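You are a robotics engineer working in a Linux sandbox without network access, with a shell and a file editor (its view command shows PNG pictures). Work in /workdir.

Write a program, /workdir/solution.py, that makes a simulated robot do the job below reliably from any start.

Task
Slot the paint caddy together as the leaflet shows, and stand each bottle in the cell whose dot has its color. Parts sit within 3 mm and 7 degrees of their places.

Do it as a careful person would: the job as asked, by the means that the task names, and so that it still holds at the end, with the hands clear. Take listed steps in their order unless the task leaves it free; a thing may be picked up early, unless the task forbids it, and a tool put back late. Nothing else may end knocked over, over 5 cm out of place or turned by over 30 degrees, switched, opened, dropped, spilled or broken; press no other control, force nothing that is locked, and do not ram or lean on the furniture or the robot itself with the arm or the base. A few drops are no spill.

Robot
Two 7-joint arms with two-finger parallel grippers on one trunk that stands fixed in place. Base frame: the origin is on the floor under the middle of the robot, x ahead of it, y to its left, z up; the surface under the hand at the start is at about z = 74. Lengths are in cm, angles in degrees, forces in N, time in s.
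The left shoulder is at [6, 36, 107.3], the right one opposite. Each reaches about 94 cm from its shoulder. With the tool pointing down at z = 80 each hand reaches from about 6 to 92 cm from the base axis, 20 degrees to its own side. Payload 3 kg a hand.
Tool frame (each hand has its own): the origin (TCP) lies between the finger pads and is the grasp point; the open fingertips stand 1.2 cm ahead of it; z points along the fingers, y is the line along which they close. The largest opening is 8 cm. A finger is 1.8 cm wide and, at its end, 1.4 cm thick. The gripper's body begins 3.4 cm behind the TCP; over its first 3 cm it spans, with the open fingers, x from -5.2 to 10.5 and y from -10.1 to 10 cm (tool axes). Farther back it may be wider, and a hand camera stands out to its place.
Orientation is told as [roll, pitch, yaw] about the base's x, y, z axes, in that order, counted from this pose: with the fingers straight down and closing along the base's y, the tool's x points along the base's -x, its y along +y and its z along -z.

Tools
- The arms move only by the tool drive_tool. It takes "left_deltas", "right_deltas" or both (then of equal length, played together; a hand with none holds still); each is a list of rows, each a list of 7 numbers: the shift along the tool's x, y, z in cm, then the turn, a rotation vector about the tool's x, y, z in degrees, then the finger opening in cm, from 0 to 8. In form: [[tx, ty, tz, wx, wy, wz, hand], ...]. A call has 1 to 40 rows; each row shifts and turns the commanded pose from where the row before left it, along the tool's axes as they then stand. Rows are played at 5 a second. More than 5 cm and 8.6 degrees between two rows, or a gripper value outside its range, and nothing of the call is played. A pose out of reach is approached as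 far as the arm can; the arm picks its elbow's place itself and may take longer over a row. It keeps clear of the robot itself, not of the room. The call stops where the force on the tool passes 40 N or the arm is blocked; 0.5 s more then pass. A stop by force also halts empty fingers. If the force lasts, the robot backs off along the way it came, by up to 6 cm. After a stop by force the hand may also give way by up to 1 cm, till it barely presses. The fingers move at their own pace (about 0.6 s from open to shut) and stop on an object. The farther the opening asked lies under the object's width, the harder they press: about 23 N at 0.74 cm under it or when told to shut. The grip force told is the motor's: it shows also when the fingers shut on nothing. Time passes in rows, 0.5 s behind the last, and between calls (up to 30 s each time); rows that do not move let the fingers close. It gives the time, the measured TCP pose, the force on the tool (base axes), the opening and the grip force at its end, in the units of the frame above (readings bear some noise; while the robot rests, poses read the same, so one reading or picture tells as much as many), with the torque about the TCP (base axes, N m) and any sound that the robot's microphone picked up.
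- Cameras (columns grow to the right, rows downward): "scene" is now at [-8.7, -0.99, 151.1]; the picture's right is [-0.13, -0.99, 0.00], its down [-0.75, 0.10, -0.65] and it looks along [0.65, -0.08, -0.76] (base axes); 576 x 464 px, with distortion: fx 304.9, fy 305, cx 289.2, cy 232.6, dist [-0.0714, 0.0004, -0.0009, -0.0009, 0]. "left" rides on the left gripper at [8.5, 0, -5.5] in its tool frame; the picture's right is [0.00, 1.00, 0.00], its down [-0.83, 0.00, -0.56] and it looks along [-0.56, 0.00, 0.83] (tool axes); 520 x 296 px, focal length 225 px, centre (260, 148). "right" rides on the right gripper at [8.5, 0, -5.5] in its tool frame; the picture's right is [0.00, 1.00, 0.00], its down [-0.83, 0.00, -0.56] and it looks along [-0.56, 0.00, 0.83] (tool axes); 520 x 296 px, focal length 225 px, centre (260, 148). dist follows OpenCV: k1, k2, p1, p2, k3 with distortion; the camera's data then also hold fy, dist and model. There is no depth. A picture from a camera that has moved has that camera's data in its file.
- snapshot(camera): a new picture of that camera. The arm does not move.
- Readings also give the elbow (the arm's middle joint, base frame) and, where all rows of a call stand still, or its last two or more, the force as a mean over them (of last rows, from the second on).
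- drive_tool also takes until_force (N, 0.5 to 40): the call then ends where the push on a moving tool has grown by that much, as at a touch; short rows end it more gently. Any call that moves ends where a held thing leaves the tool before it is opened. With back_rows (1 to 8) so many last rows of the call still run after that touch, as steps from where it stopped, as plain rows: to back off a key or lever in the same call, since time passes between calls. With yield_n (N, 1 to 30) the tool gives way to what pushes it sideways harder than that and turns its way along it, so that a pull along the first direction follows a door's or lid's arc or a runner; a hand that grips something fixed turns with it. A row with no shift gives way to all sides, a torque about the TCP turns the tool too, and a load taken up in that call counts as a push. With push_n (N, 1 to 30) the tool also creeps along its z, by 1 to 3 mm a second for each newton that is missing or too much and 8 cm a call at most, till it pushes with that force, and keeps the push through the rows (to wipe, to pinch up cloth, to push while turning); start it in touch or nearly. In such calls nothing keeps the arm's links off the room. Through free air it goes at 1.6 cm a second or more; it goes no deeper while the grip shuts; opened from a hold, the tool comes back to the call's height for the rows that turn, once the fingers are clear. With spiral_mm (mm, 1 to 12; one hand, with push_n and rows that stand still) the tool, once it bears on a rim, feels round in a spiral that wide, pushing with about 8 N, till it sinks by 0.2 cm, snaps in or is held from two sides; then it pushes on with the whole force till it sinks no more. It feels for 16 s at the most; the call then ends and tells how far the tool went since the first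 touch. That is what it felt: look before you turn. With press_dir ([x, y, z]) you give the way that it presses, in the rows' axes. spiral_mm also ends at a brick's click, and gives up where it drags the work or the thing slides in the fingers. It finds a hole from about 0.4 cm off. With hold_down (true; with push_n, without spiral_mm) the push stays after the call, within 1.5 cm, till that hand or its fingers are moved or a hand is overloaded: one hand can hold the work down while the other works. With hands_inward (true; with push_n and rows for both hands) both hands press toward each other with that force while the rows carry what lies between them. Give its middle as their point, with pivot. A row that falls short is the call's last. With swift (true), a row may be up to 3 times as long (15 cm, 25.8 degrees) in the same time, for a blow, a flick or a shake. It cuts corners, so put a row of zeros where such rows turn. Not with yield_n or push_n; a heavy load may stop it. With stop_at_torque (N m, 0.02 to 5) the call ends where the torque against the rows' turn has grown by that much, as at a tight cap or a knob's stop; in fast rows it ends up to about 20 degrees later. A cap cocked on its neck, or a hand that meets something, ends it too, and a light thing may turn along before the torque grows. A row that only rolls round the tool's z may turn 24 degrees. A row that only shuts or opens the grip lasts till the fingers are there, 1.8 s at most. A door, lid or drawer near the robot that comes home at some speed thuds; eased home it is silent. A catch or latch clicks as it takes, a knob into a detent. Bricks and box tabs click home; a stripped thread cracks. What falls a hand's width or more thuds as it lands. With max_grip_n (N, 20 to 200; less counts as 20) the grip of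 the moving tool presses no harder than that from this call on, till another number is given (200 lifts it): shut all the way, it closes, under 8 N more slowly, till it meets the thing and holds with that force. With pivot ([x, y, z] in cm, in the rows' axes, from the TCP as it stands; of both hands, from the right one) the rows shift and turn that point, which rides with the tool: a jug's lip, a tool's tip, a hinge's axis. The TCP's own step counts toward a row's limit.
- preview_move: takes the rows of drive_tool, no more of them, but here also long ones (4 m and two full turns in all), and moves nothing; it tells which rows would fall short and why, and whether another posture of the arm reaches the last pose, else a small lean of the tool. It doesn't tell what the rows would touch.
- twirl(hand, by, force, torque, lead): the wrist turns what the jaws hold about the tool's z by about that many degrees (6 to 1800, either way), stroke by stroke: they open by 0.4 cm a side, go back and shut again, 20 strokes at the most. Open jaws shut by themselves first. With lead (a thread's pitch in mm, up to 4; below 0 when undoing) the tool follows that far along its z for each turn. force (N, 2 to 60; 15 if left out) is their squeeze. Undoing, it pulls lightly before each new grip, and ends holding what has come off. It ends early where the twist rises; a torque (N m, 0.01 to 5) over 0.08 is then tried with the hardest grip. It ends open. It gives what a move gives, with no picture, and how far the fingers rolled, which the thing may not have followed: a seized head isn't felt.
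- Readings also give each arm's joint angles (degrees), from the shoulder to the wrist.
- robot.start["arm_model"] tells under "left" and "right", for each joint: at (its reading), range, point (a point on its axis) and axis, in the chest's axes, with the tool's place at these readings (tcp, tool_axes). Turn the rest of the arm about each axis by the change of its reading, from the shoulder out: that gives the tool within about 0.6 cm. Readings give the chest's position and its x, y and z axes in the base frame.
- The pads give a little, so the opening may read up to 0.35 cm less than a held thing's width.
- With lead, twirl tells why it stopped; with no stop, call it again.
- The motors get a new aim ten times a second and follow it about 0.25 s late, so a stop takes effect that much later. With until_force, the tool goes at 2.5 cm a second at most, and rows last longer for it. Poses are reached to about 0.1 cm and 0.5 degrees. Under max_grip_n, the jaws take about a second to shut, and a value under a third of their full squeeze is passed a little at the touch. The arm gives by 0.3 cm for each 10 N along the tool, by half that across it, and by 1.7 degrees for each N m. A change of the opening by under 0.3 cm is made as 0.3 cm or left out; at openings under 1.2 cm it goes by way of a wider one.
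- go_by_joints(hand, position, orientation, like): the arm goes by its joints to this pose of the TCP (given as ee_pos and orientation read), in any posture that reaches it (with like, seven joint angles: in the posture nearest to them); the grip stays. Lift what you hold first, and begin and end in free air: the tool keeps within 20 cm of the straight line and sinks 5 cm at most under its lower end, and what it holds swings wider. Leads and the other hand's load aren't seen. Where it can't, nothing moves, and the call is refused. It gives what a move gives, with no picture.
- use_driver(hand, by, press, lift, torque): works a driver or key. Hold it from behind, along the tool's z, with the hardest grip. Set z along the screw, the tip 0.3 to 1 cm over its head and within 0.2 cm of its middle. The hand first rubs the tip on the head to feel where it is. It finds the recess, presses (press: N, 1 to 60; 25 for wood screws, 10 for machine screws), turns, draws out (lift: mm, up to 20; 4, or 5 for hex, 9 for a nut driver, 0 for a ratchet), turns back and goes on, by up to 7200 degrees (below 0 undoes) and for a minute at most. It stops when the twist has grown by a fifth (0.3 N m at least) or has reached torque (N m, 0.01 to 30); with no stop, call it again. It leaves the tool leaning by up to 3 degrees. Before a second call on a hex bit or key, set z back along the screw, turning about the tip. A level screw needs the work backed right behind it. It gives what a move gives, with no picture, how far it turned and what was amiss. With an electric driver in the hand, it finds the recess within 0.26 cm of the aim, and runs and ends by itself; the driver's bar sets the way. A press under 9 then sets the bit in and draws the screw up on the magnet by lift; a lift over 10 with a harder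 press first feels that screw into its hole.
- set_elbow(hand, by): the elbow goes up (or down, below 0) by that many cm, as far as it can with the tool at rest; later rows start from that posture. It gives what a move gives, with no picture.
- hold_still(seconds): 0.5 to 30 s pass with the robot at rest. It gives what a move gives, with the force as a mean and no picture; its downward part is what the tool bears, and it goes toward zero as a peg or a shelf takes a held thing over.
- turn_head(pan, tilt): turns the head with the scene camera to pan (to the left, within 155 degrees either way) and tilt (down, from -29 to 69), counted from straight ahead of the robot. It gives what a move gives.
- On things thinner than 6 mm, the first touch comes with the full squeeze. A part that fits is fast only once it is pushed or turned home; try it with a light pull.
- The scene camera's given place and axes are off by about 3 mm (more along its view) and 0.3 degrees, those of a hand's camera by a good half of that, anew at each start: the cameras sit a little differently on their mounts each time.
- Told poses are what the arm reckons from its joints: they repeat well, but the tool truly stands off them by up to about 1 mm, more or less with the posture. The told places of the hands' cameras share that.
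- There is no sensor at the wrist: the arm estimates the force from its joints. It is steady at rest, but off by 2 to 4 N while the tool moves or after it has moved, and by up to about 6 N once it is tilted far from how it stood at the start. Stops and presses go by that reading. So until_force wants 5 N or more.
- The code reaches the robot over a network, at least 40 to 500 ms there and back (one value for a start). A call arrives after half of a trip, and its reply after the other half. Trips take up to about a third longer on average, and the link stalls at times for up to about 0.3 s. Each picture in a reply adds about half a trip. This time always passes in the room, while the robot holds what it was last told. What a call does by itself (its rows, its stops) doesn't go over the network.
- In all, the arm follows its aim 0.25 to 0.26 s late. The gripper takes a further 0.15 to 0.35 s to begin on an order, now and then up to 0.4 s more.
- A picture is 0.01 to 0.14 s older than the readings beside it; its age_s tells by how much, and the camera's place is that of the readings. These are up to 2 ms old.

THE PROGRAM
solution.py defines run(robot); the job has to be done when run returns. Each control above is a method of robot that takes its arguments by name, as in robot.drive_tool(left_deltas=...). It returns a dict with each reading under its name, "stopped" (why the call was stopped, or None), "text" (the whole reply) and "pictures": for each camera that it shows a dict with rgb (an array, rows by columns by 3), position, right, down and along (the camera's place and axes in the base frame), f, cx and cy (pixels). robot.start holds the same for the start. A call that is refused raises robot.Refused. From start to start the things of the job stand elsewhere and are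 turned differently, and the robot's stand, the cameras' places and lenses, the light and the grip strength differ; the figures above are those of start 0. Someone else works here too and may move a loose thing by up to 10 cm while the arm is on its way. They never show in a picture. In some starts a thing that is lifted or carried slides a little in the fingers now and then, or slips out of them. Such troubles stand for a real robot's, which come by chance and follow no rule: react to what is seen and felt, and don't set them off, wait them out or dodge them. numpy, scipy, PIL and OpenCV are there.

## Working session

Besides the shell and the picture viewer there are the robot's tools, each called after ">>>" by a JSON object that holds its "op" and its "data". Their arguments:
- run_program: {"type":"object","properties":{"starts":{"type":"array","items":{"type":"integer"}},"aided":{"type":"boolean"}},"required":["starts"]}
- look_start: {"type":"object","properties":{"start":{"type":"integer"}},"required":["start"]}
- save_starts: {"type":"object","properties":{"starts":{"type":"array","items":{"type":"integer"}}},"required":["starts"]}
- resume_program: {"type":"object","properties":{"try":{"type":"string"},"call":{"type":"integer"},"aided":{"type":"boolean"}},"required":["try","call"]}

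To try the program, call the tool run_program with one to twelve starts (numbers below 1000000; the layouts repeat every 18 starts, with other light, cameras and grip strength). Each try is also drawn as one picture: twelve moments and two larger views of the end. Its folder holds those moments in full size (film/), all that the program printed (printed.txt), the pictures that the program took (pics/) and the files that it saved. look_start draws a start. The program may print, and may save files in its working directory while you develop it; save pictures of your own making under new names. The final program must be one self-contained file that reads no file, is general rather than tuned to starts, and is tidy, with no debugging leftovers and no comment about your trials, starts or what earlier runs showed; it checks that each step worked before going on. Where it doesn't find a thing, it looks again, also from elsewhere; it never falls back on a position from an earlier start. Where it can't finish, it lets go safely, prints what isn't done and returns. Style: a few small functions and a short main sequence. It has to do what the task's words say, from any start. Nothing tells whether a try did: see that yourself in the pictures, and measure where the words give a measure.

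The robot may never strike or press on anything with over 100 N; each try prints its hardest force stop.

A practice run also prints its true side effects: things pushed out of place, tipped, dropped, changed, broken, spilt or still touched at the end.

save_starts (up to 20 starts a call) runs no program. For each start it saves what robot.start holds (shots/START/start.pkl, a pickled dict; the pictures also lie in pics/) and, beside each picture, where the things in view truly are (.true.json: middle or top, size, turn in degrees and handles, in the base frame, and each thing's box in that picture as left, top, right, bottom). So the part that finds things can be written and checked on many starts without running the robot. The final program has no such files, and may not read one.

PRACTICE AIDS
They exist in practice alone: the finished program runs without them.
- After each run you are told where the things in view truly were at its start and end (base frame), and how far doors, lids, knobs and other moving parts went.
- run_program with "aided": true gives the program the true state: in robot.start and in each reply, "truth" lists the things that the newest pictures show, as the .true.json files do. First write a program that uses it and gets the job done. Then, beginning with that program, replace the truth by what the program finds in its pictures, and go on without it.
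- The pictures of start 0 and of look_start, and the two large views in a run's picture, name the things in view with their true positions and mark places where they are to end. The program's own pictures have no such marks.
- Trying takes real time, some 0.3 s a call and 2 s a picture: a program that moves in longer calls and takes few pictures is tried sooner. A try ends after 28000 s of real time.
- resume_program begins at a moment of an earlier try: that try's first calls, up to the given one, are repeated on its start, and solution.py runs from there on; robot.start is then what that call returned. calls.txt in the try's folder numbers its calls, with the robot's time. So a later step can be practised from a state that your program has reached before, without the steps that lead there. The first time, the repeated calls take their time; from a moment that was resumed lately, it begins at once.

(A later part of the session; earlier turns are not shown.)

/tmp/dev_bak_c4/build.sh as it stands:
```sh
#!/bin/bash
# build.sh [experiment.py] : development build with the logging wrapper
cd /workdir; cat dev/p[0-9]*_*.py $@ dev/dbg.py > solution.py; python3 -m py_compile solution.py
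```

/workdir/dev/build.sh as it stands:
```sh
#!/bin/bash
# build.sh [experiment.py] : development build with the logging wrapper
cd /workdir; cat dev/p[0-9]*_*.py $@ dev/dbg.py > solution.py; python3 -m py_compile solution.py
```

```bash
        """Adds the surest of some finds to the loose parts."""
        found = sorted(found, key=lambda result: -result[0])
        took = []  # DEV
        for sure, thing in found:
            if sure > least and self.missing(thing.shape) > 0 and not overlap(thing, self.things()):
                self.loose.append(thing)
                took.append(thing)  # DEV
                if self.racks: note('  found', thing.shape.name, '%.2f' % sure, thing.middle - self.home, thing.pose[:3, 2], thing.pose[:3, 1], true_error(thing))  # DEV
        note('accept', found and found[0][1].shape.name, ' '.join('%s%.2f' % ('*' * (t in took), s) for s, t in found[:len(took) + 3]))  # DEV

    def match_paints(self, views):
        """Gives each loose bottle the open cell whose dot is most like its paint."""
        tints = {thing: paint(thing, views, self.things(thing)) for thing in self.loose if thing.shape is BOTTLE}
        bottles, seats = [thing for thing in tints if tints[thing] is not None], self.open_seats(BOTTLE)
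        if bottles:
            dots = self.dots[[self.seats[-len(CELLS):].index(seat) for seat in seats]]
            unlike = norm(np.array([tints[bottle][:4] for bottle in bottles])[:, None] - dots)
            for i, j in zip(*linear_sum_assignment(unlike ** 2)):
                bottles[i].seat = seats[j]
            note('paints', [(self.seats.index(b.seat) - 9, *(b.middle - self.base[:3, 3])[:2].round().astype(int).tolist()) for b in bottles], unlike[linear_sum_assignment(unlike ** 2)])  # DEV
        for thing, seat in itertools.product(list(self.loose), self.open_seats()):
            if thing.shape is seat.shape and (thing.shape is not BOTTLE or thing.seat is seat) and self.sits(thing, seat):
                self.loose.remove(thing)
                self.filled.append(seat)

    def sits(self, thing, seat):
        """Whether a thing is home in a seat."""
        T = inv(self.seated(seat).pose) @ thing.pose
        if thing.shape is BOTTLE:
            return norm(T[:2, 3]) < 0.6 and abs(T[2, 3]) < 0.5 and T[2, 2] > 0.99
        return norm(T[:3, 3]) < 0.3 and abs(T[2, 0]) * thing.shape.length < 0.4 and min(abs(T[0, 0]), T[2, 2]) > 0.99

    def follow_caddy(self, views, others):
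        """Corrects the caddy's pose by some views."""
        self.base = flat(*self.base[:2, 3], FLOOR, yaw_of(self.base))
        T, share = fit(self.caddy(), views, [0.4, 0.4, 0.12, 0.15, 0.15, 1], others)
        note('  caddy', rel(inv(self.base) @ T), '%.2f n %d' % (share, fit.n))  # DEV
        if share < 0.3:
            raise Trouble('the caddy is not where it was')
        self.base = T
''')

open('dev/p7_plan.py','w').write('''

# ---------------------------------------------------------------- planning a grip

# A grip: the tool's pose in a thing's frame, the width held, the room to spare on the way in,
# and how much deeper the fingers go if they meet nothing.
Grip = namedtuple('Grip', 'cost pose width slack sink', defaults=[0.0])
Plan = namedtuple('Plan', 'cost hand grip start goal')
SPOTS = {BOTTLE: [0], DIVIDER: [0, 2.2, -2.2], SIDE: [0, 4.4, -4.4, 8.8, -8.8], HANDLE: [0, 4.5, -4.5]}
TILTS, FLIPS = range(-48, 49, 12), (np.eye(4), spin(Z, 180))


def top_grips(shape, spots=()):
    """The ways to hold a thing by its top."""
    depth, width = (0.6, 2.5) if shape is BOTTLE else (0.8, THICK)
    return [Grip(abs(x) / 5 + (tilt / 20) ** 2, pose((x, 0, shape.height - depth), Y * tilt) @ DOWN, width, 2.0)
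            for x in (*SPOTS[shape], *spots) for tilt in TILTS]


def body_grips(heights, tilts, flips):
    """Ways to hold a bottle by its body, with the wrist leaning toward the cap by tilt."""
    return [Grip(abs(height - 4.2) / 2 + (tilt / 20) ** 2, pose(Z * height, Y * (tilt + 90)) @ flip @ pose(-0.35 * Z), 3.4, 1.4)
            for height in heights for tilt in tilts for flip in flips]


def stray_grips(shape):
    """The ways to hold a plate other than by its top: by two edges, or by its faces from an end or from below."""
    height = 1.6 if shape is HANDLE else shape.height
    spots = {DIVIDER: (2.2, 4.6, -2.2, -4.6), SIDE: (0, 4.4, 8.8, -4.4, -8.8), HANDLE: (0, 2, -2)}[shape]
    across = [(abs(x) / 5, pose((x, 0, shape.height - height / 2), X * 90) @ flip) for x in spots for flip in FLIPS]
    slack = 0.9 if shape is HANDLE else min(7.9 - height, 2)
    grips = [Grip(cost + 2, T @ pose(-1.2 * Z), height, slack, 0.8) for cost, T in across]
    grips += [Grip(cost + (tilt / 20) ** 2, T @ spin(Y, tilt) @ pose(-0.4 * Z), height, slack) for cost, T in across for tilt in TILTS[::2]]
    rims = [(shape.length / 5, pose((shape.length / 2 - 0.8, 0, 3.2), Y * -90))] + [(abs(x) / 5, pose((x, 0, 0.8))) for x in SPOTS[shape]]
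    return grips + [Grip(cost + (tilt / 20) ** 2, T @ spin(Y, tilt) @ flip, THICK, 2.0) for cost, T in rims for tilt in TILTS[::2] for flip in FLIPS]


def alike(shape, T):
    """The poses in which a thing looks the same."""
    return [T @ spin(Z, yaw) for yaw in range(0, 360, 180 if shape is not BOTTLE else 30 if T[2, 2] > 0.9 else 10)]


def starts_of(thing):
    """The poses in which a thing can be taken; a standing plate may be pulled a little askew, at a cost."""
    top = pose(Z * thing.shape.height)
    leans = (0, 4, -4, 7, -7, 10, -10) if thing.upright and thing.shape is not BOTTLE else (0,)
    return [(abs(lean), T @ top @ spin(X, lean) @ inv(top)) for T in alike(thing.shape, thing.pose) for lean in leans]


def way_out(T):
    """The steepest way along which open fingers at a tool pose slide off what lies between them."""
    return unit(Z - T[2, 1] * T[:3, 1])


def movable(bench, but):
    return [thing for thing in bench.loose if thing.shape is BOTTLE and thing.upright and thing is not but]


def cost_of(choice):
    return choice[0]


class Room:
    """The room that a hand has to move one thing. Standing bottles can be set aside, at a cost."""

    def __init__(self, bench, thing):
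        self.fixed = Relief(bench.things(thing, *movable(bench, thing)), min(MAT, thing.cloud[:, 2].min()))
        self.bottles = Relief(movable(bench, thing), TABLE - 2)

    def cheapest(self, hand, grip, poses, slack):
        """Of a thing's poses, which come with costs, the one in which the hand holds it most easily."""
        best, cloud = (np.inf, None), hand_cloud(grip.width + slack)
        downward = [(cost + hand.effort(T @ grip.pose), T) for cost, T in poses if (T @ grip.pose)[2, 2] < -0.5]
        for cost, T in sorted(downward, key=cost_of):
            if cost >= best[0]:
                break
            points = apply(T @ grip.pose, cloud)
            cost += self.fixed.crowding(points) + (8 if self.bottles.lift(points, 0.6) > 0 else self.bottles.crowding(points))
            best = min(best, (cost, T), key=cost_of)
        return best


def fits(shape, grip):
    """Whether the hand's body keeps off the thing that it holds."""
    return shape.gap(apply(grip.pose, BODY)).min() > 0.4


def plan(bench, thing, grips, goals):
    """The cheapest way to take a thing to one of the goals, which come with costs."""
    room, starts, best = Room(bench, thing), starts_of(thing), Plan(np.inf, None, None, None, None)
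    for grip, hand in itertools.product(sorted(grips, key=cost_of), bench.hands):
        if grip.cost < best.cost and fits(thing.shape, grip):
            pick, start = room.cheapest(hand, grip, starts, grip.slack)
            if grip.cost + pick < best.cost:
                put, goal = room.cheapest(hand, grip, goals, 0.6)
                best = min(best, Plan(grip.cost + pick + put, hand, grip, start, goal), key=cost_of)
    if best.hand is None:
        raise NoWay(f'no hand can move the {thing.shape.name} as it should')
    return best


def meeting(bench, relief, shape, first, second):
    """The best pose in the air, with its cost, at which a plate passes from one plan's hand to another's."""
    a, b = first.grip.pose[:3, 2], second.grip.pose[:3, 2]
    between = frames((first.grip.pose + second.grip.pose)[None, :3, 3] / 2, a + b, a - b)[0]
    points = np.vstack([shape.cloud[::9]] + [apply(way.grip.pose, BODY[::5]) for way in (first, second)])
    best = np.inf, None
    for x, y, yaw in itertools.product((-9, 0), (24, 12, 0), (0, 30, -30)):
        T = tool(bench.home[0] + x, bench.home[1] + y, MAT, yaw + 90 + 90 * first.hand.sign) @ inv(between)
        rise = relief.lift(apply(T, points), 1.6) + 2
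        T = shifted(T, Z * rise)
        best = min(best, (rise / 5 + sum(way.hand.effort(T @ way.grip.pose) for way in (first, second)), T), key=cost_of)
    return best


def plan_passing(bench, plate):
    """Plans for one hand to pick a fallen plate up somehow, and for the other to take its top and rack it."""
    shape, room, relief, best = plate.shape, Room(bench, plate), bench.relief(plate), (np.inf,)
    starts, goals, wide = starts_of(plate), resting_goals(bench, plate), (4.6, -4.6) if shape is DIVIDER else ()
    firsts = [Plan(grip.cost + cost, hand, grip, start, None) for grip in stray_grips(shape) if fits(shape, grip)
              for hand in bench.hands for cost, start in [room.cheapest(hand, grip, starts, grip.slack)]]
    seconds = [Plan(grip.cost + cost, hand, grip, None, goal) for top in top_grips(shape, wide) for flip in FLIPS
               for grip in [top._replace(pose=top.pose @ flip)] if fits(shape, grip)
               for hand in bench.hands for cost, goal in [room.cheapest(hand, grip, goals, 0.6)]]
    pairs = [(a.cost + b.cost, a, b) for a in firsts for b in seconds if a.hand is not b.hand and a.cost + b.cost < np.inf]
    near = cKDTree(hand_cloud(4))
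    for cost, first, second in sorted(pairs, key=cost_of):
        if cost + 8 > best[0]:
            break
        gap = near.query(apply(inv(first.grip.pose) @ second.grip.pose, hand_cloud(2.6)[::3]), distance_upper_bound=3)[0].min()
        if gap > 2:
            extra, T = meeting(bench, relief, shape, first, second)
            best = min(best, (cost + extra, first._replace(goal=T), second._replace(start=T)), key=cost_of)
    if best[0] == np.inf:
        raise NoWay(f'no hand can pick the fallen {shape.name} up')
    return best[1:]


def in_the_way(bench, thing, way):
    """The loose bottles that the hand would touch where it takes or leaves a thing."""
    points = np.vstack([apply(T @ way.grip.pose, hand_cloud(way.grip.width + slack))
                        for T, slack in ((way.start, way.grip.slack), (way.goal, 0.6))])
    return [bottle for bottle in movable(bench, thing) if Relief([bottle], TABLE - 2).lift(points, 0.6) > 0]


def free_spots(bench, thing, count):
    """The roomiest places on the mat, with costs. While plates are missing, the hands need room round the caddy."""
    offsets = grid(np.arange(-16, 17, 2.0), np.arange(-40, 41, 2.0), [0]).reshape(-1, 3)
    spots = bench.base[:3, 3] + offsets[np.abs(offsets[:, 1]) > (23 if bench.open_seats(HANDLE) else 17)]
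    spots = spots[bench.inside(spots) > 1]
    room = norm(np.vstack([other.cloud[::7] for other in bench.things(thing)])[:, None, :2] - spots[:, :2]).min(0)
    costs = np.maximum(12 - room, 0) + np.maximum(7 - bench.inside(spots), 0) / 2 + norm(spots - thing.middle) / 20
    return [(costs[k], flat(*spots[k, :2], MAT)) for k in np.argsort(costs)[:count] if room[k] > 4]


def resting_goals(bench, thing):
    """Where a thing can stand till it is needed: a bottle on the mat, a plate in an empty rack."""
    if thing.shape is BOTTLE:
        spots = free_spots(bench, thing, 6)
    else:
        others = Relief([other for other in bench.loose if other is not thing] + bench.caddy(), TABLE - 2)
        spots = [(norm(rack.middle - thing.middle) / 20, rack.pose) for rack in bench.racks
                 if rack.shape.plate is thing.shape and others.lift(apply(rack.pose, thing.shape.cloud), 0.6) < 0]
    return [(cost, T) for cost, spot in spots for T in alike(thing.shape, spot)]


def seat_goals(bench, seat):
    """The poses in which a thing may be let go in its seat; a bottle may slide the last bit down its cell."""
    drops = (0, 0.7, 1.4, 2.1) if seat.shape is BOTTLE else (0,)
    return [(drop, shifted(T, Z * drop)) for T in alike(seat.shape, bench.seated(seat).pose) for drop in drops]


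def plan_standing(bench, bottle):
    """Plans to stand a bottle up with the hand aslant; where there is no room for that, to lay it in the open."""
    slanted = body_grips([6.5], [40, 45], FLIPS[:1])
    if bench.inside(bottle.middle) > 4:
        with suppress(NoWay):
            return plan(bench, bottle, slanted, resting_goals(bench, bottle))
    others = Relief(bench.things(bottle))
    goals = [(cost, T @ LYING) for cost, spot in free_spots(bench, bottle, 4) for T in alike(BOTTLE, spot)]
    goals = [(cost + min(hand.effort(T @ slanted[0].pose) for hand in bench.hands)
              + others.crowding(apply(T @ slanted[0].pose, BODY)), T) for cost, T in goals]
    return plan(bench, bottle, body_grips([4.2, 1.8, 6.5], TILTS, FLIPS), goals)
''')
sub('p1_geometry.py',("from scipy.spatial.transform","from scipy.spatial import cKDTree\nfrom scipy.spatial.transform"))
sub('p5_hand.py',("""        return max(stretch - 66, 0) ** 2 / 8 + stretch / 50 + ((yaw - middle) / 150) ** 2
""","""        return max(stretch - 66, 0) ** 2 / 8 + stretch / 50 + ((yaw - middle) / 150) ** 2 + 8 * T[2, 1] ** 2
"""))

open('dev/p8_steps.py','w').write('''

# ---------------------------------------------------------------- taking and setting

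def lookouts(bench, hand, shape, grip):
    """Two tool poses, the handier first, above and to either side of a grip: they show a plate's faces too."""
    aside = 3 if shape is BOTTLE else 3 + shape.height / 3
    poses = [shifted(grip @ pose(Y * sign * aside), Z * 6) for sign in (1, -1)]
    poses = [shifted(T, Z * max(0, bench.relief().lift(apply(T, hand_cloud(hand.opening)), 1.6))) for T in poses]
    return sorted(poses, key=lambda T: hand.stretch(T) + 0.3 * norm(T[:2, 3] - bench.base[:2, 3]))


def sight(bench, hand, thing, grip):
    """Corrects a thing's pose by looking at it from near the tool pose at which it will be gripped."""
    poses, views = lookouts(bench, hand, thing.shape, grip), []
    for T in poses if thing.fallen else [shifted(grip, Z * 6)] if thing.shape is BOTTLE else poses[:1]:
        bench.call(hand, T)
        views.append(hand.look())
    sure, seen = (settle if thing.fallen else refine)(thing, views, bench.things(thing))
    note('  seen', rel(inv(thing.pose) @ seen.pose), '%.2f' % sure, true_error(seen))  # DEV
    if sure < 0.25:
        raise Trouble(f'the {thing.shape.name} is not where it was')
    thing.pose = min(alike(thing.shape, seen.pose), key=lambda T: norm(turn_of(inv(T) @ thing.pose)))


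def close_on(hand, shape, where, grip):
    """Slides the open fingers over a thing at a pose and shuts them."""
    goal = where @ grip.pose
    hand.move(goal @ pose(Z * grip.sink), step=0.5 - 0.3 * grip.sink, until_force=10 - 5 * grip.sink)
    if norm(hand.pose[:3, 3] - goal[:3, 3]) > 0.25 + grip.sink and (inv(goal) @ hand.pose)[2, 3] < -0.25:
        raise Trouble(f'the hand met something on its way to the {shape.name}')
    hand.grip(0)
    if not -0.4 < hand.width - grip.width < 0.25:
        raise Trouble(f'the fingers did not close on the {shape.name}')
    held = inv(grip.pose)
    hand.load = Thing(shape, shifted(held, (inv(hand.pose) @ where - held)[:3, 3] * (1, 0, 1)))
    hand.taken, hand.change = hand.load.pose, np.zeros(2)


def take(bench, thing, way):
    """Looks at a thing from close by, grips it and lifts it a little."""
    hand, grip, turn = way.hand, way.grip, inv(thing.pose) @ way.start
    note('TAKE', thing.shape.name, 'FALLEN' * thing.fallen, thing.middle - bench.base[:3, 3], hand.side, 'cost %.1f' % way.cost, 'grip', rel(grip.pose @ DOWN).round(), grip.width, 'pick', np.hstack(hand.angles(way.start @ grip.pose)[:2]).round(), 'put', np.hstack(hand.angles(way.goal @ grip.pose)[:2]).round(), way.goal[2, 3].round(1))  # DEV
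    hand.opening = min(grip.width + grip.slack, 8)
    sight(bench, hand, thing, way.start @ grip.pose)
    goal = thing.pose @ turn @ grip.pose
    hand.travel(shifted(goal, way_out(goal) * 3.7), bench.relief())
    close_on(hand, thing.shape, shifted(thing.pose @ turn, (thing.pose @ turn)[:3, 3] * 0), grip)
    bench.loose.remove(thing)
    view, hand.origin = hand.look(), thing.pose @ turn
    spread = np.array([0.05, 0.05, 0.05, 0.3, 0.2, 0.3]) * (5 if thing.fallen else 1)
    hand.load.pose = hand.taken = inv(hand.pose) @ fit([hand.held], [view], spread, bench.things(), spans=(2, 1.5))[0]
    hand.load.seat = thing.seat
    note('  grip', rel(grip.pose @ hand.load.pose), hand.width, true_error(hand.held))  # DEV
    hand.move(shifted(hand.pose, Z * 2), step=0.5)


def track(hand, view, others, touched=False):
    """Finds how far the held thing has slid down between the pads since it was taken, or swung at a touch."""
    shape, taken = hand.load.shape, hand.pose @ hand.taken
    steps = grid(np.arange(-0.32, 1.0, 0.08), np.arange(-8, 8.1, 1) if touched else [0]).reshape(-1, 2)
    steps = steps[hand.change[0] + steps[:, 0] > -0.1]
    poses = [shifted(hand.pose @ spin(Y, swing) @ hand.taken, -Z * slide) for slide, swing in hand.change + steps]
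    costs = np.abs(steps) @ ((0.2, 0.003) if touched else (0.04, 0))
    score, thing = scan(Thing(shape, taken), [view], inv(taken) @ poses, others, costs)
    T, share = fit([thing], [view], [0.03, 0.05, 0.06, 0.3, 0.5, 0.3], others, spans=(2.5, 1.5, 1.5))
    if share > 0.2:
        hand.change = hand.change + steps[norm((poses - thing.pose).reshape(-1, 16)).argmin()]
        hand.load.pose = inv(hand.pose) @ T
    note('  track', hand.change, rel(inv(taken) @ T), '%.2f %.2f' % (score, share), true_error(hand.held))  # DEV


def observe(bench, hand, touched=False):
    view = hand.look()
    bench.follow_caddy([view], bench.loose + [hand.held])
    track(hand, view, bench.things(), touched)


def let_go(hand):
    hand.load = None
    hand.grip(min(hand.width + 0.8, 8))
    hand.move(shifted(hand.pose, way_out(hand.pose) * 4), step=1.5)


def confirm(bench, hand, seat):
    """Looks whether the plate that the hand has just left is home in its seat."""
    bench.call(hand, lookouts(bench, hand, seat.shape, shifted(hand.pose, -4 * Z))[0])
    view = hand.look()
    bench.follow_caddy([view], bench.loose + [bench.seated(seat)])
    half = seat.shape.length / 2
    moves = [pose(Z * (a + b) / 2, Y * np.degrees((a - b) / half / 2)) for a, b in itertools.product(np.arange(-0.15, 1.6, 0.15), repeat=2)]
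    score, thing = scan(bench.seated(seat), [view], np.array(moves), bench.things())
    note('  confirm', rel(inv(bench.seated(seat).pose) @ thing.pose), '%.2f %.2f' % (score, presence(bench.seated(seat), [view], bench.things())))  # DEV
    if score < 0.25 or not bench.sits(thing, seat):
        raise Trouble(f'the {seat.shape.name} is not home in its place')


def insert(bench, hand, seat, goal):
    """Brings the held thing over its seat, lines it up by sight and lowers it in."""
    shape, goal = seat.shape, inv(bench.base) @ goal
    drop = goal[2, 3] - seat.pose[2, 3]
    entry = (GROOVE if shape is DIVIDER else SIDE.height) - drop

    def aim(offset):
        return bench.base @ shifted(goal, offset) @ inv(hand.load.pose)

    bench.call(hand, aim(X * np.sign(goal[0, 3]) * (shape is BOTTLE) + Z * (entry + 2.5)))
    observe(bench, hand)
    for dither in ((0, 0, 0), (0, 0, 0), (0, 0.07, 0), (0, -0.07, 0), (0.12, 0, 0), (-0.12, 0, 0)):
        dither = np.multiply(dither, 1 if shape is DIVIDER else 2)
        hand.move(aim(Z * (entry + 0.8)), step=1)
        observe(bench, hand)
        hand.move(aim(dither + Z * (entry + 0.3)))
        touched = hand.move(aim(dither - Z * 0.3 * (drop < 0.1)), step=0.3, until_force=7)
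        left = (inv(bench.base @ goal) @ hand.held.pose)[2, 3]
        note('  push', dither, touched, 'left %.2f' % left, hand.reply[hand.side + '_force'])  # DEV
        if left < (0.25 if shape is DIVIDER else 1.0):
            let_go(hand)
            if shape is not BOTTLE:
                confirm(bench, hand, seat)
            bench.filled.append(seat)
            return
        hand.move(shifted(hand.pose, Z * (entry + 0.8 - left)), step=1)
        observe(bench, hand, touched=True)
    raise Trouble(f'the {shape.name} does not go into its place')


def set_down(bench, hand, goal):
    """Lowers the held thing till it rests at a goal, feeling for the gap if that is in a rack, and lets go."""
    thing = hand.load
    bench.call(hand, shifted(goal, Z * 3.5) @ inv(thing.pose))
    track(hand, hand.look(), bench.things())
    for aside in (0, 0.12, -0.12, 0.24, -0.24, 0.36, -0.36, 0):
        aim = goal @ pose(Y * aside) @ inv(thing.pose)
        hand.move(shifted(aim, Z * 2.2), step=1)
        touched = hand.move(shifted(aim, Z * -0.5), step=0.3, until_force=6)
        note('  down', aside, touched, 'left %.2f' % (hand.pose[2, 3] - aim[2, 3]))  # DEV
        if hand.pose[2, 3] - aim[2, 3] < 1.05:
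            break
        hand.move(shifted(aim, Z * 2.2), step=1)
    else:
        hand.move(aim, step=0.3, until_force=6)
    let_go(hand)
    thing.pose, thing.fallen = goal, thing.shape is not BOTTLE and goal[2, 2] < 0.98
    bench.loose.append(thing)


def pass_on(bench, first, second):
    """Hands the plate that one plan's hand holds over to the other's."""
    giver, taker, shape = first.hand, second.hand, first.hand.load.shape
    bench.call(giver, first.goal @ inv(giver.load.pose))
    sure, seen = settle(giver.held, [giver.look()], ())
    note('  PASS', rel(second.grip.pose @ DOWN).round(), rel(first.goal).round(), np.hstack(taker.angles(first.goal @ second.grip.pose)[:2]).round(), 'seen', rel(inv(giver.held.pose) @ seen.pose), '%.2f' % sure, true_error(seen))  # DEV
    where = seen.pose if sure > 0.25 else giver.held.pose
    taker.opening = second.grip.width + second.grip.slack
    away = unit(taker.pose[:3, 3] - giver.pose[:3, 3]) * (0, 1, 0)
    ready = where @ second.grip.pose @ pose(-4 * Z)
    taker.travel(shifted(ready @ pose(-6 * Z), away * 10), bench.relief())
    taker.move(ready @ pose(-6 * Z), ready, step=2.5)
    close_on(taker, shape, where, second.grip)
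    taker.origin, giver.load = second.goal, None
    giver.grip(min(giver.width + first.grip.slack, 8))
    giver.move(giver.pose @ pose(-10 * Z), shifted(giver.pose @ pose(-10 * Z), -away * 10), step=2.5)


def carry(bench, thing, way, onward=None, seat=None):
    """Carries out a plan, into a seat or on by the other hand, unless a bottle has to be set aside first."""
    for bottle in in_the_way(bench, thing, way)[:1]:
        thing, onward, seat = bottle, None, None
        way = plan(bench, bottle, top_grips(BOTTLE), resting_goals(bench, bottle))
    take(bench, thing, way)
    if onward:
        pass_on(bench, way, onward)
        way = onward
    if seat:
        insert(bench, way.hand, seat, way.goal)
    else:
        set_down(bench, way.hand, way.goal)


def plan_righting(bench, thing):
    """The plans, for one hand or two, that bring a fallen thing back on its feet."""
    if thing.shape is not BOTTLE or thing.pose[2, 2] > 0.3:
        with suppress(NoWay):
            return [plan(bench, thing, top_grips(thing.shape), resting_goals(bench, thing))]
    return [plan_standing(bench, thing)] if thing.shape is BOTTLE else plan_passing(bench, thing)


def advance(bench):
    """Does the next piece of the job that can be done; what has fallen comes first."""
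    seat = bench.open_seats()[0]
    due = [thing for thing in bench.loose if thing.shape is seat.shape and (thing.shape is not BOTTLE or thing.seat)]
    due.sort(key=lambda thing: (not thing.upright, norm((thing.middle - bench.base[:3, 3]) * (0.5, 1, 0))))
    for thing in [thing for thing in bench.loose if thing.fallen] + due:
        with suppress(NoWay):
            if thing.fallen or not thing.upright:
                return carry(bench, thing, *plan_righting(bench, thing))
            way = plan(bench, thing, top_grips(thing.shape), seat_goals(bench, thing.seat or seat))
            return carry(bench, thing, way, seat=thing.seat or seat)
    raise Trouble(f'no {seat.shape.name} can be {"reached" if due else "found"}')


def clear_hands(bench):
    """Puts back what a hand still holds and draws both hands away."""
    for hand in sorted(bench.hands, key=lambda hand: hand.load is not None):
        with suppress(Trouble):
            if hand.load:
                set_down(bench, hand, hand.origin)
        with suppress(Trouble):
            let_go(hand)
        hand.opening = 8


def run(robot):
    bench = Bench(robot)
    bench.locate()
    bench.survey()
    troubles = 0
    for _ in range(45):
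        if not bench.open_seats():
            bench.survey()
        if not bench.open_seats() or troubles >= 6:
            break
        try:
            advance(bench)
        except Trouble as trouble:
            note('TROUBLE', trouble)  # DEV
            troubles += 1
            clear_hands(bench)
            bench.survey()
    for hand in bench.hands:
        bench.park(hand)
    note('OPEN', len(bench.open_seats()))  # DEV
''')
sub('p8_steps.py',("shifted(thing.pose @ turn, (thing.pose @ turn)[:3, 3] * 0)","thing.pose @ turn"))
E
cat > dev/dbg.py <<'E'


# ---- development wrapper
import pickle, time, traceback, random
np.set_printoptions(precision=2, suppress=True, linewidth=200)
MAXCALLS, MAXWALL = 1100, 1500
_LOG, _DUMPS, _T0, _NOW = [], [], time.time(), {}
DROPS = globals().get('DROPS', lambda rng: {})
def note(*a):
    with open('notes.txt', 'a') as f: print('[%d %.0f]' % (_NOW.get('n', 0), _NOW.get('time', 0)), *a, file=f)
def rel(T): return np.r_[T[:3, 3], turn_of(T)]
def true_error(thing):
    ts = [t for t in _NOW.get('truth') or [] if thing.shape.name in t['name']]
    if not ts: return ''
    t = min(ts, key=lambda t: norm(np.array(t['centre']) - thing.middle))
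    d = thing.middle - t['centre']
    return 'err %s tilt %s' % (d, t['tilt']) if norm(d) < 3 else ''
def dump(b, views, earlier):
    th = lambda t: (t.shape.name, t.pose, t.fallen, t.seat and b.seats.index(t.seat))
    _DUMPS.append(dict(n=_NOW['n'], views=[v.n for v in views], earlier=[v and v.n for v in earlier], base=b.base, home=b.home, dots=b.dots, area=b.area,
                       loose=[th(t) for t in b.loose], filled=[b.seats.index(s) for s in b.filled], racks=[(r.shape.plate.name, r.pose) for r in b.racks],
                       mounts={h.side: h.mount for h in b.hands}, start={k: v for k, v in _NOW['start'].items() if k != 'pictures'}))
_look = Hand.look
def _look2(self):
    v = _look(self); v.n = _NOW['n']; return v
Hand.look = _look2
_travel = Hand.travel
def _travel2(self, goal, relief):
    if self.load:
        k = self.load.shape.name; _NOW[k] = _NOW.get(k, 0) + 1
        _NOW['drop'] = _NOW['drops'].get((k, _NOW[k]))
    _travel(self, goal, relief)
Hand.travel = _travel2
class Spy:
    def __init__(s, robot):
        s.r, s.start, s.Refused = robot, robot.start, robot.Refused
        _NOW.update(robot.start); _NOW['n'] = 0; _NOW['start'] = robot.start
        _NOW['drops'] = DROPS(random.Random(int(robot.start['pictures']['scene']['rgb'].sum())))
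        if _NOW['drops']: note('drops', _NOW['drops'])
    def __getattr__(s, name):
        def call(**kw):
            if _NOW['n'] > MAXCALLS or time.time() - _T0 > MAXWALL: raise SystemExit('DEV cap')
            drop = _NOW.pop('drop', None) if name == 'drive_tool' else None
            if drop is not None:
                key = [k for k in kw if 'deltas' in k][0]; rows = kw[key]; j = min(int(drop * (len(rows) - 2)), 32)
                rows = (rows + [[0.] * 7] * 6)[:j + 6]; w = min(_NOW[key[:-6] + 'width'] + 1.0, 8.)
                kw[key] = [r[:6] + [w if j <= i < j + 3 else 0.] for i, r in enumerate(rows)]
            r = getattr(s.r, name)(**kw)
            _NOW['n'] += 1
            if drop is not None:
                r = dict(r); r['stopped'] = 'forced'; r[key[:-6] + 'width'] = 0.0; note('FORCED DROP', drop, r[key[:-6] + 'ee_pos'])
            if name == 'snapshot':
                p = dict(r['pictures'][kw['camera']]); p['rgb'] = cv2.imencode('.png', p['rgb'])[1]
                _LOG.append((_NOW['n'], kw['camera'], p, {k: v for k, v in _NOW.items() if k.startswith(('left', 'right', 'time'))}, r.get('truth')))
                if r.get('truth') is not None: _NOW['truth'] = r['truth']
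            else:
                _NOW.update({k: v for k, v in r.items() if k != 'truth'})
                if name != 'preview_move':
                    side = 'left' if 'left_deltas' in kw or kw.get('hand') == 'left' else 'right'
                    extra = [l for l in r['text'].split('\n') if not l.startswith(('left_', 'right_', 'time', 'chest', 'head pan', 'left joints allow', 'right joints allow'))]
                    with open('moves.txt', 'a') as f: print(_NOW['n'], r['time'], name[:5], side[0], r[side + '_ee_pos'], r[side + '_orientation'], 'F', r[side + '_force'], 'w', r[side + '_width'], r[side + '_gripper_force'], 'E', np.round(r[side + '_elbow']).astype(int), {k: v for k, v in kw.items() if 'deltas' not in k} or '', ' '.join(extra)[:260], file=f)
            return r
        return call
_run = run
def run(robot):
    try:
        _run(Spy(robot))
    except BaseException:
        note(traceback.format_exc()[-900:])
    finally:
        pickle.dump(_LOG, open('log.pkl', 'wb')); pickle.dump(_DUMPS, open('dumps.pkl', 'wb')); note('wall', round(time.time() - _T0), 'cpu', round(time.process_time()))
E
cat >> dev/lib.py <<'E'
def dump(*a): pass
SHAPES = dict(divider=DIVIDER, side=SIDE, handle=HANDLE, bottle=BOTTLE)
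class _R: pass
def replay(run, k, S=None):
    """the bench as it was at its k-th survey, with that survey's views and the earlier ones"""
    d = pickle.load(open(f'runs/{run}/dumps.pkl', 'rb'))[k]; S = S or shots(run)
    r = _R(); r.start = d['start']; b = Bench(r)
    b.base, b.home, b.dots, b.area = d['base'], d['home'], d['dots'], d['area']
    for name, T, fallen, seat in d['loose']:
        t = Thing(SHAPES[name], T, fallen); t.seat = seat and b.seats[seat]; b.loose.append(t)
    b.filled = [b.seats[i] for i in d['filled']]; b.racks = [Thing(Rack(SHAPES[n]), T) for n, T in d['racks']]
    for h in b.hands: h.mount = d['mounts'][h.side]
    V = lambda n: n and View(S[n][1], d['mounts'][S[n][0]], S[n][2][S[n][0] + '_width'])
    b.known = True; b.truth = {t['name'] + str(t['centre']): t for n in d['views'] for t in S[n][3] or []}; b.d = d
    return b, [V(n) for n in d['views']], [V(n) for n in d['earlier']]
E
cat > dev/t_plan.py <<'E'
import sys; sys.path.insert(0,'dev')
from lib import *
r=_R(); r.start=pickle.load(open('shots/5/start.pkl','rb')); b=Bench(r)
b.base=flat(59.4,0,FLOOR); b.home=b.base[:3,3]; b.known=True; b.area=(np.array([43,-39.]),np.array([75,37.]))
b.racks=[Thing(Rack(DIVIDER),flat(59.4+x,y,MAT)) for x in (-7.7,7.3) for y in (18.5,23,27.5)]+[Thing(Rack(SIDE),flat(59.9,y,MAT)) for y in (32,36.5)]+[Thing(Rack(HANDLE),flat(72.4,-3,MAT,90))]
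def show(th,extra=[]):
    b.loose=[th]+extra; t=time.time()
    try:
        P=plan_righting(b,th)
        for w in P: print('  ',w.hand.side,'%.1f'%w.cost,rel(w.grip.pose).round(1),w.grip.width,w.grip.sink,'from',np.hstack(w.hand.angles(w.start@w.grip.pose)[:2]).round(),'to',np.hstack(w.hand.angles(w.goal@w.grip.pose)[:2]).round(),(w.goal@w.grip.pose)[:3,3].round())
    except NoWay as e: print('  ',e)
    print(th.shape.name,'%.1fs'%(time.time()-t))
H=Thing(HANDLE,b.racks[-1].pose); S2=[Thing(SIDE,r.pose) for r in b.racks[6:8]]
show(Thing(DIVIDER,flat(55,8,FLOOR+0.3,10)@spin(X,90),True),[H]+S2)
show(Thing(DIVIDER,flat(48,5,MAT+0.3,80)@spin(X,-90),True),[H]+S2)
b.filled=b.seats[:6]
show(Thing(SIDE,flat(54,30,76.65,-3)@spin(X,90),True),[H,S2[1]])
show(Thing(SIDE,flat(58,3,81.4,60)@spin(X,90),True),[H,S2[1]])
b.filled=b.seats[:8]
show(Thing(HANDLE,flat(66,0,81.4,90)@spin(X,-90),True))
b.filled=b.seats[:9]
show(Thing(BOTTLE,flat(60,-30,MAT,60)@LYING))
show(Thing(BOTTLE,flat(50,0,MAT,90)@LYING))
E
python3 dev/t_plan.py
```

```text
Traceback (most recent call last):
  File "/workdir/dev/t_plan.py", line 3, in <module>
    r=_R(); r.start=pickle.load(open('shots/5/start.pkl','rb')); b=Bench(r)
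      ^^
NameError: name '_R' is not defined
```

```bash
cd /workdir && sed -i 's/_R()/Fake()/; s/class _R/class Fake/' dev/lib.py dev/t_plan.py && python3 dev/t_plan.py
```

```text
   right 5.3 [  -4.6    1.2    2.8    0.  -127.3  127.3] 5.6 0.8 from [-0. -0.  0. 10.] to [ 39. -22.   0. 138.] [52.  9. 83.]
   left 2.4 [   2.2    0.     4.8 -179.    -0.    18.8] 0.6 0.0 from [-39.  22.   0. -30.] to [ -0. -12.   0.   0.] [49. 18. 80.]
divider 1.5s
   right 4.9 [ 4.6  1.2  2.8 90.   0.   0. ] 5.6 0.8 from [ 0.  0. -0. 80.] to [39. 22. -0. 42.] [49. -3. 84.]
   left 2.4 [ -2.2   0.    4.8   0.  168.    0. ] 0.6 0.0 from [ -39.  -22.    0. -150.] to [  0. -12.   0.   0.] [49. 18. 80.]
divider 0.9s
   right 4.1 [  -8.8    0.4    2.4    0.  -127.3  127.3] 4.8 0.0 from [-0.  0.  0. -3.] to [ 39. -22.   0. 138.] [53. 21. 86.]
   left 2.2 [   0.     0.     4.  -179.    -0.    18.8] 0.6 0.0 from [-39.  22.   0. -30.] to [ -0. -12.   0.   0.] [60. 32. 79.]
side 1.0s
   right 5.4 [  -4.6    0.4    2.4  -24.2  114.  -114. ] 4.8 0.0 from [ 21. -12.   0.  60.] to [ 39. -22.   0. 150.] [53.  8. 87.]
   left 3.9 [  4.4   0.    4.  180.    0.    0. ] 0.6 0.0 from [-39.  22.   0. -54.] to [ 0.  0. -0.  0.] [56. 32. 79.]
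side 0.7s
   left 4.5 [  -2.     1.2   13.8    0.  -127.3  127.3] 1.6 0.8 from [  0.   0.  -0. -90.] to [-45.   0.   0. -24.] [47. 25. 91.]
   right 4.3 [   4.5    0.    13.8 -176.1   -0.    37.4] 0.6 0.0 from [ 45.  -0.   0. 180.] to [24. -0.  0. 90.] [72. -8. 89.]
handle 0.3s
   right 8.0 [ -0.3   0.    6.7   0.  130.    0. ] 3.4 0.0 from [-35.  20.   0.  60.] to [ 25. -43.   0.  30.] [ 59. -30.  82.]
bottle 0.1s
   no hand can move the bottle as it should
bottle 0.4s
```

```bash
cd /workdir && cat > dev/x1.py <<'E'


def DROPS(rng):
    return {('divider', rng.randint(1, 5)): rng.uniform(0.2, 0.9), ('side', rng.randint(1, 2)): rng.uniform(0.2, 0.9), ('bottle', rng.randint(2, 7)): rng.uniform(0.2, 0.9)}
E
cat > dev/sum.sh <<'E'
#!/bin/bash
# sum.sh runprefix : short summary of runs
for d in /workdir/runs/$1_*; do echo "== $(basename $d): $(grep -c TAKE $d/notes.txt) takes, $(grep -c push $d/notes.txt) pushes, $(tail -1 $d/notes.txt)"; grep -E "${2:-TROUBLE|OPEN|Error|Trouble|SystemExit|FALLEN}" $d/notes.txt | grep -v "slipped.*forced" | cut -c1-${3:-130}; done
E
bash dev/build.sh dev/x1.py
```

```text
(no output)
```

>>> {"op": "run_program", "data": {"starts": [36,41,45,49], "aided": true}}

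```text
start 36: the program ran to its end; ended at 1296 s after 686 calls; force stops 0; side effects: none; picture: runs/014_start36/film.png
truly, at the start (base frame, cm): short caddy divider middle [46.7, 18.5, 77.7], turned 0.0 degrees; short caddy divider middle [61.7, 18.5, 77.7], turned 0.0 degrees; short caddy divider middle [46.7, 23.0, 77.7], turned 0.0 degrees; short caddy divider middle [61.7, 23.0, 77.7], turned 0.0 degrees; short caddy divider middle [46.7, 27.5, 77.7], turned 0.0 degrees; short caddy divider middle [61.7, 27.5, 77.7], turned 0.0 degrees; long caddy side middle [54.9, 32.0, 77.3], turned 0.0 degrees; long caddy side middle [54.9, 36.5, 77.3], turned 0.0 degrees; caddy handle panel middle [67.4, -3.0, 82.2], turned -90.0 degrees; sealed red acrylic bottle middle [42.7, -32.4, 79.9], turned 81.0 degrees; sealed orange acrylic bottle middle [44.4, -19.0, 79.9], turned -86.0 degrees; sealed yellow acrylic bottle middle [45.8, -46.2, 79.0], turned -1.0 degrees; sealed green acrylic bottle middle [62.1, -45.3, 79.0], turned -7.0 degrees; sealed teal acrylic bottle middle [38.3, -39.6, 79.9], turned 95.0 degrees; sealed blue acrylic bottle middle [77.8, -32.7, 75.7], turned -91.0 degrees; sealed purple acrylic bottle middle [64.3, -32.0, 79.9], turned 13.0 degrees
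truly, at the end (base frame, cm): short caddy divider middle [54.4, -6.8, 78.3], turned 0.0 degrees; short caddy divider middle [54.3, -11.2, 78.3], turned 0.0 degrees; short caddy divider middle [54.5, 1.6, 78.3], turned 0.0 degrees; short caddy divider middle [54.4, -2.4, 78.3], turned 179.0 degrees; short caddy divider middle [46.8, 27.5, 77.7], turned 0.0 degrees; short caddy divider middle [54.5, 4.3, 77.7], turned 0.0 degrees; long caddy side middle [54.9, 32.0, 77.3], turned 0.0 degrees; long caddy side middle [54.9, 36.5, 77.3], turned 0.0 degrees; caddy handle panel middle [67.4, -3.0, 82.2], turned -90.0 degrees; sealed red acrylic bottle middle [42.7, -32.4, 79.9], turned 81.0 degrees; sealed orange acrylic bottle middle [44.4, -19.0, 79.9], turned -86.0 degrees; sealed yellow acrylic bottle middle [45.8, -46.2, 79.0], turned -1.0 degrees; sealed green acrylic bottle middle [62.1, -45.3, 79.0], turned -7.0 degrees; sealed teal acrylic bottle middle [38.3, -39.6, 79.9], turned 95.0 degrees; sealed blue acrylic bottle middle [77.8, -32.7, 75.7], turned -91.0 degrees; sealed purple acrylic bottle middle [64.3, -32.0, 79.9], turned 13.0 degrees

start 41: the program ran to its end; ended at 616 s after 325 calls; force stops 0; side effects: none; picture: runs/014_start41/film.png
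truly, at the start (base frame, cm): short caddy divider middle [51.7, 18.5, 77.7], turned 0.0 degrees; short caddy divider middle [66.7, 18.5, 77.7], turned 0.0 degrees; short caddy divider middle [51.7, 23.0, 77.7], turned 0.0 degrees; short caddy divider middle [66.7, 23.0, 77.7], turned 0.0 degrees; short caddy divider middle [51.7, 27.5, 77.7], turned 0.0 degrees; short caddy divider middle [66.7, 27.5, 77.7], turned 0.0 degrees; long caddy side middle [59.9, 32.0, 77.3], turned 0.0 degrees; long caddy side middle [59.9, 36.5, 77.3], turned 0.0 degrees; caddy handle panel middle [72.4, -3.0, 82.2], turned -90.0 degrees; sealed red acrylic bottle middle [45.5, -25.4, 79.9], turned -124.0 degrees; sealed orange acrylic bottle middle [49.4, -19.0, 79.9], turned -86.0 degrees; sealed yellow acrylic bottle middle [59.1, -47.0, 75.7], turned 0.0 degrees; sealed green acrylic bottle middle [46.1, -34.9, 79.9], turned 113.0 degrees; sealed teal acrylic bottle middle [63.7, -27.2, 79.9], turned 139.0 degrees; sealed blue acrylic bottle middle [47.2, -10.2, 79.9], turned -174.0 degrees; sealed purple acrylic bottle middle [70.2, -22.6, 79.9], turned 138.0 degrees
truly, at the end (base frame, cm): short caddy divider middle [59.4, -6.6, 78.3], turned 0.0 degrees; short caddy divider middle [59.4, -11.0, 78.3], turned 0.0 degrees; short caddy divider middle [59.4, 2.2, 78.3], turned 0.0 degrees; short caddy divider middle [59.4, -2.2, 78.3], turned 0.0 degrees; short caddy divider middle [59.4, 6.6, 78.3], turned 0.0 degrees; short caddy divider middle [62.6, 14.3, 76.1], turned -1.0 degrees; long caddy side middle [59.9, 32.0, 77.3], turned 0.0 degrees; long caddy side middle [59.9, 36.5, 77.3], turned 0.0 degrees; caddy handle panel middle [72.4, -3.0, 82.2], turned -90.0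 degrees; sealed red acrylic bottle middle [45.5, -25.4, 79.9], turned -124.0 degrees; sealed orange acrylic bottle middle [49.4, -19.0, 79.9], turned -86.0 degrees; sealed yellow acrylic bottle middle [59.1, -47.0, 75.7], turned 0.0 degrees; sealed green acrylic bottle middle [46.1, -34.9, 79.9], turned 113.0 degrees; sealed teal acrylic bottle middle [63.7, -27.2, 79.9], turned 139.0 degrees; sealed blue acrylic bottle middle [53.4, -30.0, 79.9], turned 156.0 degrees; sealed purple acrylic bottle middle [70.2, -22.6, 79.9], turned 138.0 degrees

start 45: the program ran to its end; ended at 282 s after 114 calls; force stops 0; side effects: none; picture: runs/014_start45/film.png
truly, at the start (base frame, cm): short caddy divider middle [56.7, 13.5, 77.7], turned 0.0 degrees; short caddy divider middle [71.7, 13.5, 77.7], turned 0.0 degrees; short caddy divider middle [56.7, 18.0, 77.7], turned 0.0 degrees; short caddy divider middle [71.7, 18.0, 77.7], turned 0.0 degrees; short caddy divider middle [56.7, 22.5, 77.7], turned 0.0 degrees; short caddy divider middle [71.7, 22.5, 77.7], turned 0.0 degrees; long caddy side middle [64.9, 27.0, 77.3], turned 0.0 degrees; long caddy side middle [64.9, 31.5, 77.3], turned 0.0 degrees; caddy handle panel middle [77.4, -8.0, 82.2], turned -90.0 degrees; sealed red acrylic bottle middle [49.0, -35.1, 79.9], turned -65.0 degrees; sealed orange acrylic bottle middle [54.4, -24.0, 79.9], turned -86.0 degrees; sealed yellow acrylic bottle middle [58.2, -43.1, 79.9], turned -14.0 degrees; sealed green acrylic bottle middle [65.8, -51.0, 79.0], turned -114.0 degrees; sealed teal acrylic bottle middle [78.5, -32.3, 79.9], turned -168.0 degrees; sealed blue acrylic bottle middle [75.5, -25.8, 79.9], turned -29.0 degrees; sealed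 purple acrylic bottle middle [51.4, -15.6, 79.9], turned -28.0 degrees
truly, at the end (base frame, cm): short caddy divider middle [56.8, 13.5, 77.7], turned 180.0 degrees; short caddy divider middle [64.4, -16.0, 78.3], turned 180.0 degrees; short caddy divider middle [56.7, 18.0, 77.7], turned 0.0 degrees; short caddy divider middle [71.7, 18.0, 77.7], turned 0.0 degrees; short caddy divider middle [56.7, 22.5, 77.7], turned 0.0 degrees; short caddy divider middle [71.7, 22.5, 77.7], turned 0.0 degrees; long caddy side middle [64.9, 27.0, 77.3], turned 0.0 degrees; long caddy side middle [64.9, 31.5, 77.3], turned 0.0 degrees; caddy handle panel middle [77.4, -8.0, 82.2], turned -90.0 degrees; sealed red acrylic bottle middle [49.0, -35.1, 79.9], turned -65.0 degrees; sealed orange acrylic bottle middle [54.4, -24.0, 79.9], turned -86.0 degrees; sealed yellow acrylic bottle middle [58.2, -43.1, 79.9], turned -14.0 degrees; sealed green acrylic bottle middle [65.8, -51.0, 79.0], turned -114.0 degrees; sealed teal acrylic bottle middle [78.5, -32.3, 79.9], turned -168.0 degrees; sealed blue acrylic bottle middle [75.5, -25.8, 79.9], turned -29.0 degrees; sealed purple acrylic bottle middle [51.4, -15.6, 79.9], turned -28.0 degrees

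start 49: the program ran to its end; ended at 255 s after 113 calls; force stops 0; side effects: none; picture: runs/014_start49/film.png
truly, at the start (base frame, cm): short caddy divider middle [51.7, 23.5, 77.7], turned 0.0 degrees; short caddy divider middle [66.7, 23.5, 77.7], turned 0.0 degrees; short caddy divider middle [51.7, 28.0, 77.7], turned 0.0 degrees; short caddy divider middle [66.7, 28.0, 77.7], turned 0.0 degrees; short caddy divider middle [51.7, 32.5, 77.7], turned 0.0 degrees; short caddy divider middle [66.7, 32.5, 77.7], turned 0.0 degrees; long caddy side middle [59.9, 37.0, 77.3], turned 0.0 degrees; long caddy side middle [59.9, 41.5, 77.3], turned 0.0 degrees; caddy handle panel middle [72.4, 2.0, 82.2], turned -90.0 degrees; sealed red acrylic bottle middle [49.0, -4.0, 79.9], turned 89.0 degrees; sealed orange acrylic bottle middle [51.0, -19.3, 79.9], turned -6.0 degrees; sealed yellow acrylic bottle middle [68.9, -34.0, 79.9], turned -135.0 degrees; sealed green acrylic bottle middle [47.0, -30.1, 79.9], turned -151.0 degrees; sealed teal acrylic bottle middle [82.8, -26.8, 75.7], turned 88.0 degrees; sealed blue acrylic bottle middle [43.5, -10.1, 79.9], turned -84.0 degrees; sealed purple acrylic bottle middle [64.8, -27.8, 79.9], turned -41.0 degrees
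truly, at the end (base frame, cm): short caddy divider middle [51.7, 23.5, 77.7], turned 0.0 degrees; short caddy divider middle [59.5, -6.1, 78.3], turned -180.0 degrees; short caddy divider middle [51.7, 28.0, 77.7], turned 0.0 degrees; short caddy divider middle [66.7, 28.0, 77.7], turned 0.0 degrees; short caddy divider middle [51.7, 32.5, 77.7], turned 0.0 degrees; short caddy divider middle [66.7, 32.5, 77.7], turned 0.0 degrees; long caddy side middle [59.9, 37.0, 77.3], turned 0.0 degrees; long caddy side middle [59.9, 41.5, 77.3], turned 0.0 degrees; caddy handle panel middle [72.4, 2.0, 82.2], turned -90.0 degrees; sealed red acrylic bottle middle [49.0, -4.0, 79.9], turned 89.0 degrees; sealed orange acrylic bottle middle [51.0, -19.3, 79.9], turned -6.0 degrees; sealed yellow acrylic bottle middle [68.9, -34.0, 79.9], turned -135.0 degrees; sealed green acrylic bottle middle [47.0, -30.1, 79.9], turned -151.0 degrees; sealed teal acrylic bottle middle [82.8, -26.8, 75.7], turned 88.0 degrees; sealed blue acrylic bottle middle [43.5, -10.1, 79.9], turned -84.0 degrees; sealed purple acrylic bottle middle [64.8, -27.8, 79.9], turned -41.0 degrees
```

```bash
cd /workdir; tail -22 runs/014_start45/notes.txt | cut -c1-200; echo; tail -12 runs/014_start49/notes.txt | cut -c1-200
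```

```text
[108 273]   track [0. 0.] [ 0.    0.01 -0.01  0.11 -0.02  0.09] 0.68 0.71 err [-0.09 -0.07  0.08] tilt 0
[110 276]   push [0 0 0] False left -0.30 [-0.9, -0.4, 4.3]
[114 282]   caddy [ 0.02 -0.06  0.02 -0.08  0.    0.09] 0.98 n 657
[114 282]   confirm [ 0.    0.    0.08 -0.    0.73 -0.  ] 0.63 0.61
[114 282]  (most recent call last):
  File "solution.py", line 1460, in run
    _run(Spy(robot))
    ~~~~^^^^^^^^^^^^
  File "solution.py", line 1381, in run
    advance(bench)
    ~~~~~~~^^^^^^^
  File "solution.py", line 1355, in advance
    return carry(bench, thing, way, seat=thing.seat or seat)
  File "solution.py", line 1327, in carry
    take(bench, thing, way)
    ~~~~^^^^^^^^^^^^^^^^^^^
  File "solution.py", line 1199, in take
    note('TAKE', thing.shape.name, 'FALLEN' * thing.fallen, thing.middle - bench.base[:3, 3], hand.side, 'cost %.1f' % way.cost, 'grip', rel(grip.pose @ DOWN).round(), grip.width, 'pick', np.hstack(ha
                                   ~~~~~~~~~^~~~~~~~~~~~~~
TypeError: can't multiply sequence by non-int of type 'numpy.bool'

[114 282] wall 162 cpu 43

    ~~~~~~~^^^^^^^
  File "solution.py", line 1355, in advance
    return carry(bench, thing, way, seat=thing.seat or seat)
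  File "solution.py", line 1327, in carry
    take(bench, thing, way)
    ~~~~^^^^^^^^^^^^^^^^^^^
  File "solution.py", line 1199, in take
    note('TAKE', thing.shape.name, 'FALLEN' * thing.fallen, thing.middle - bench.base[:3, 3], hand.side, 'cost %.1f' % way.cost, 'grip', rel(grip.pose @ DOWN).round(), grip.width, 'pick', np.hstack(ha
                                   ~~~~~~~~~^~~~~~~~~~~~~~
TypeError: can't multiply sequence by non-int of type 'numpy.bool'

[113 255] wall 153 cpu 44
```

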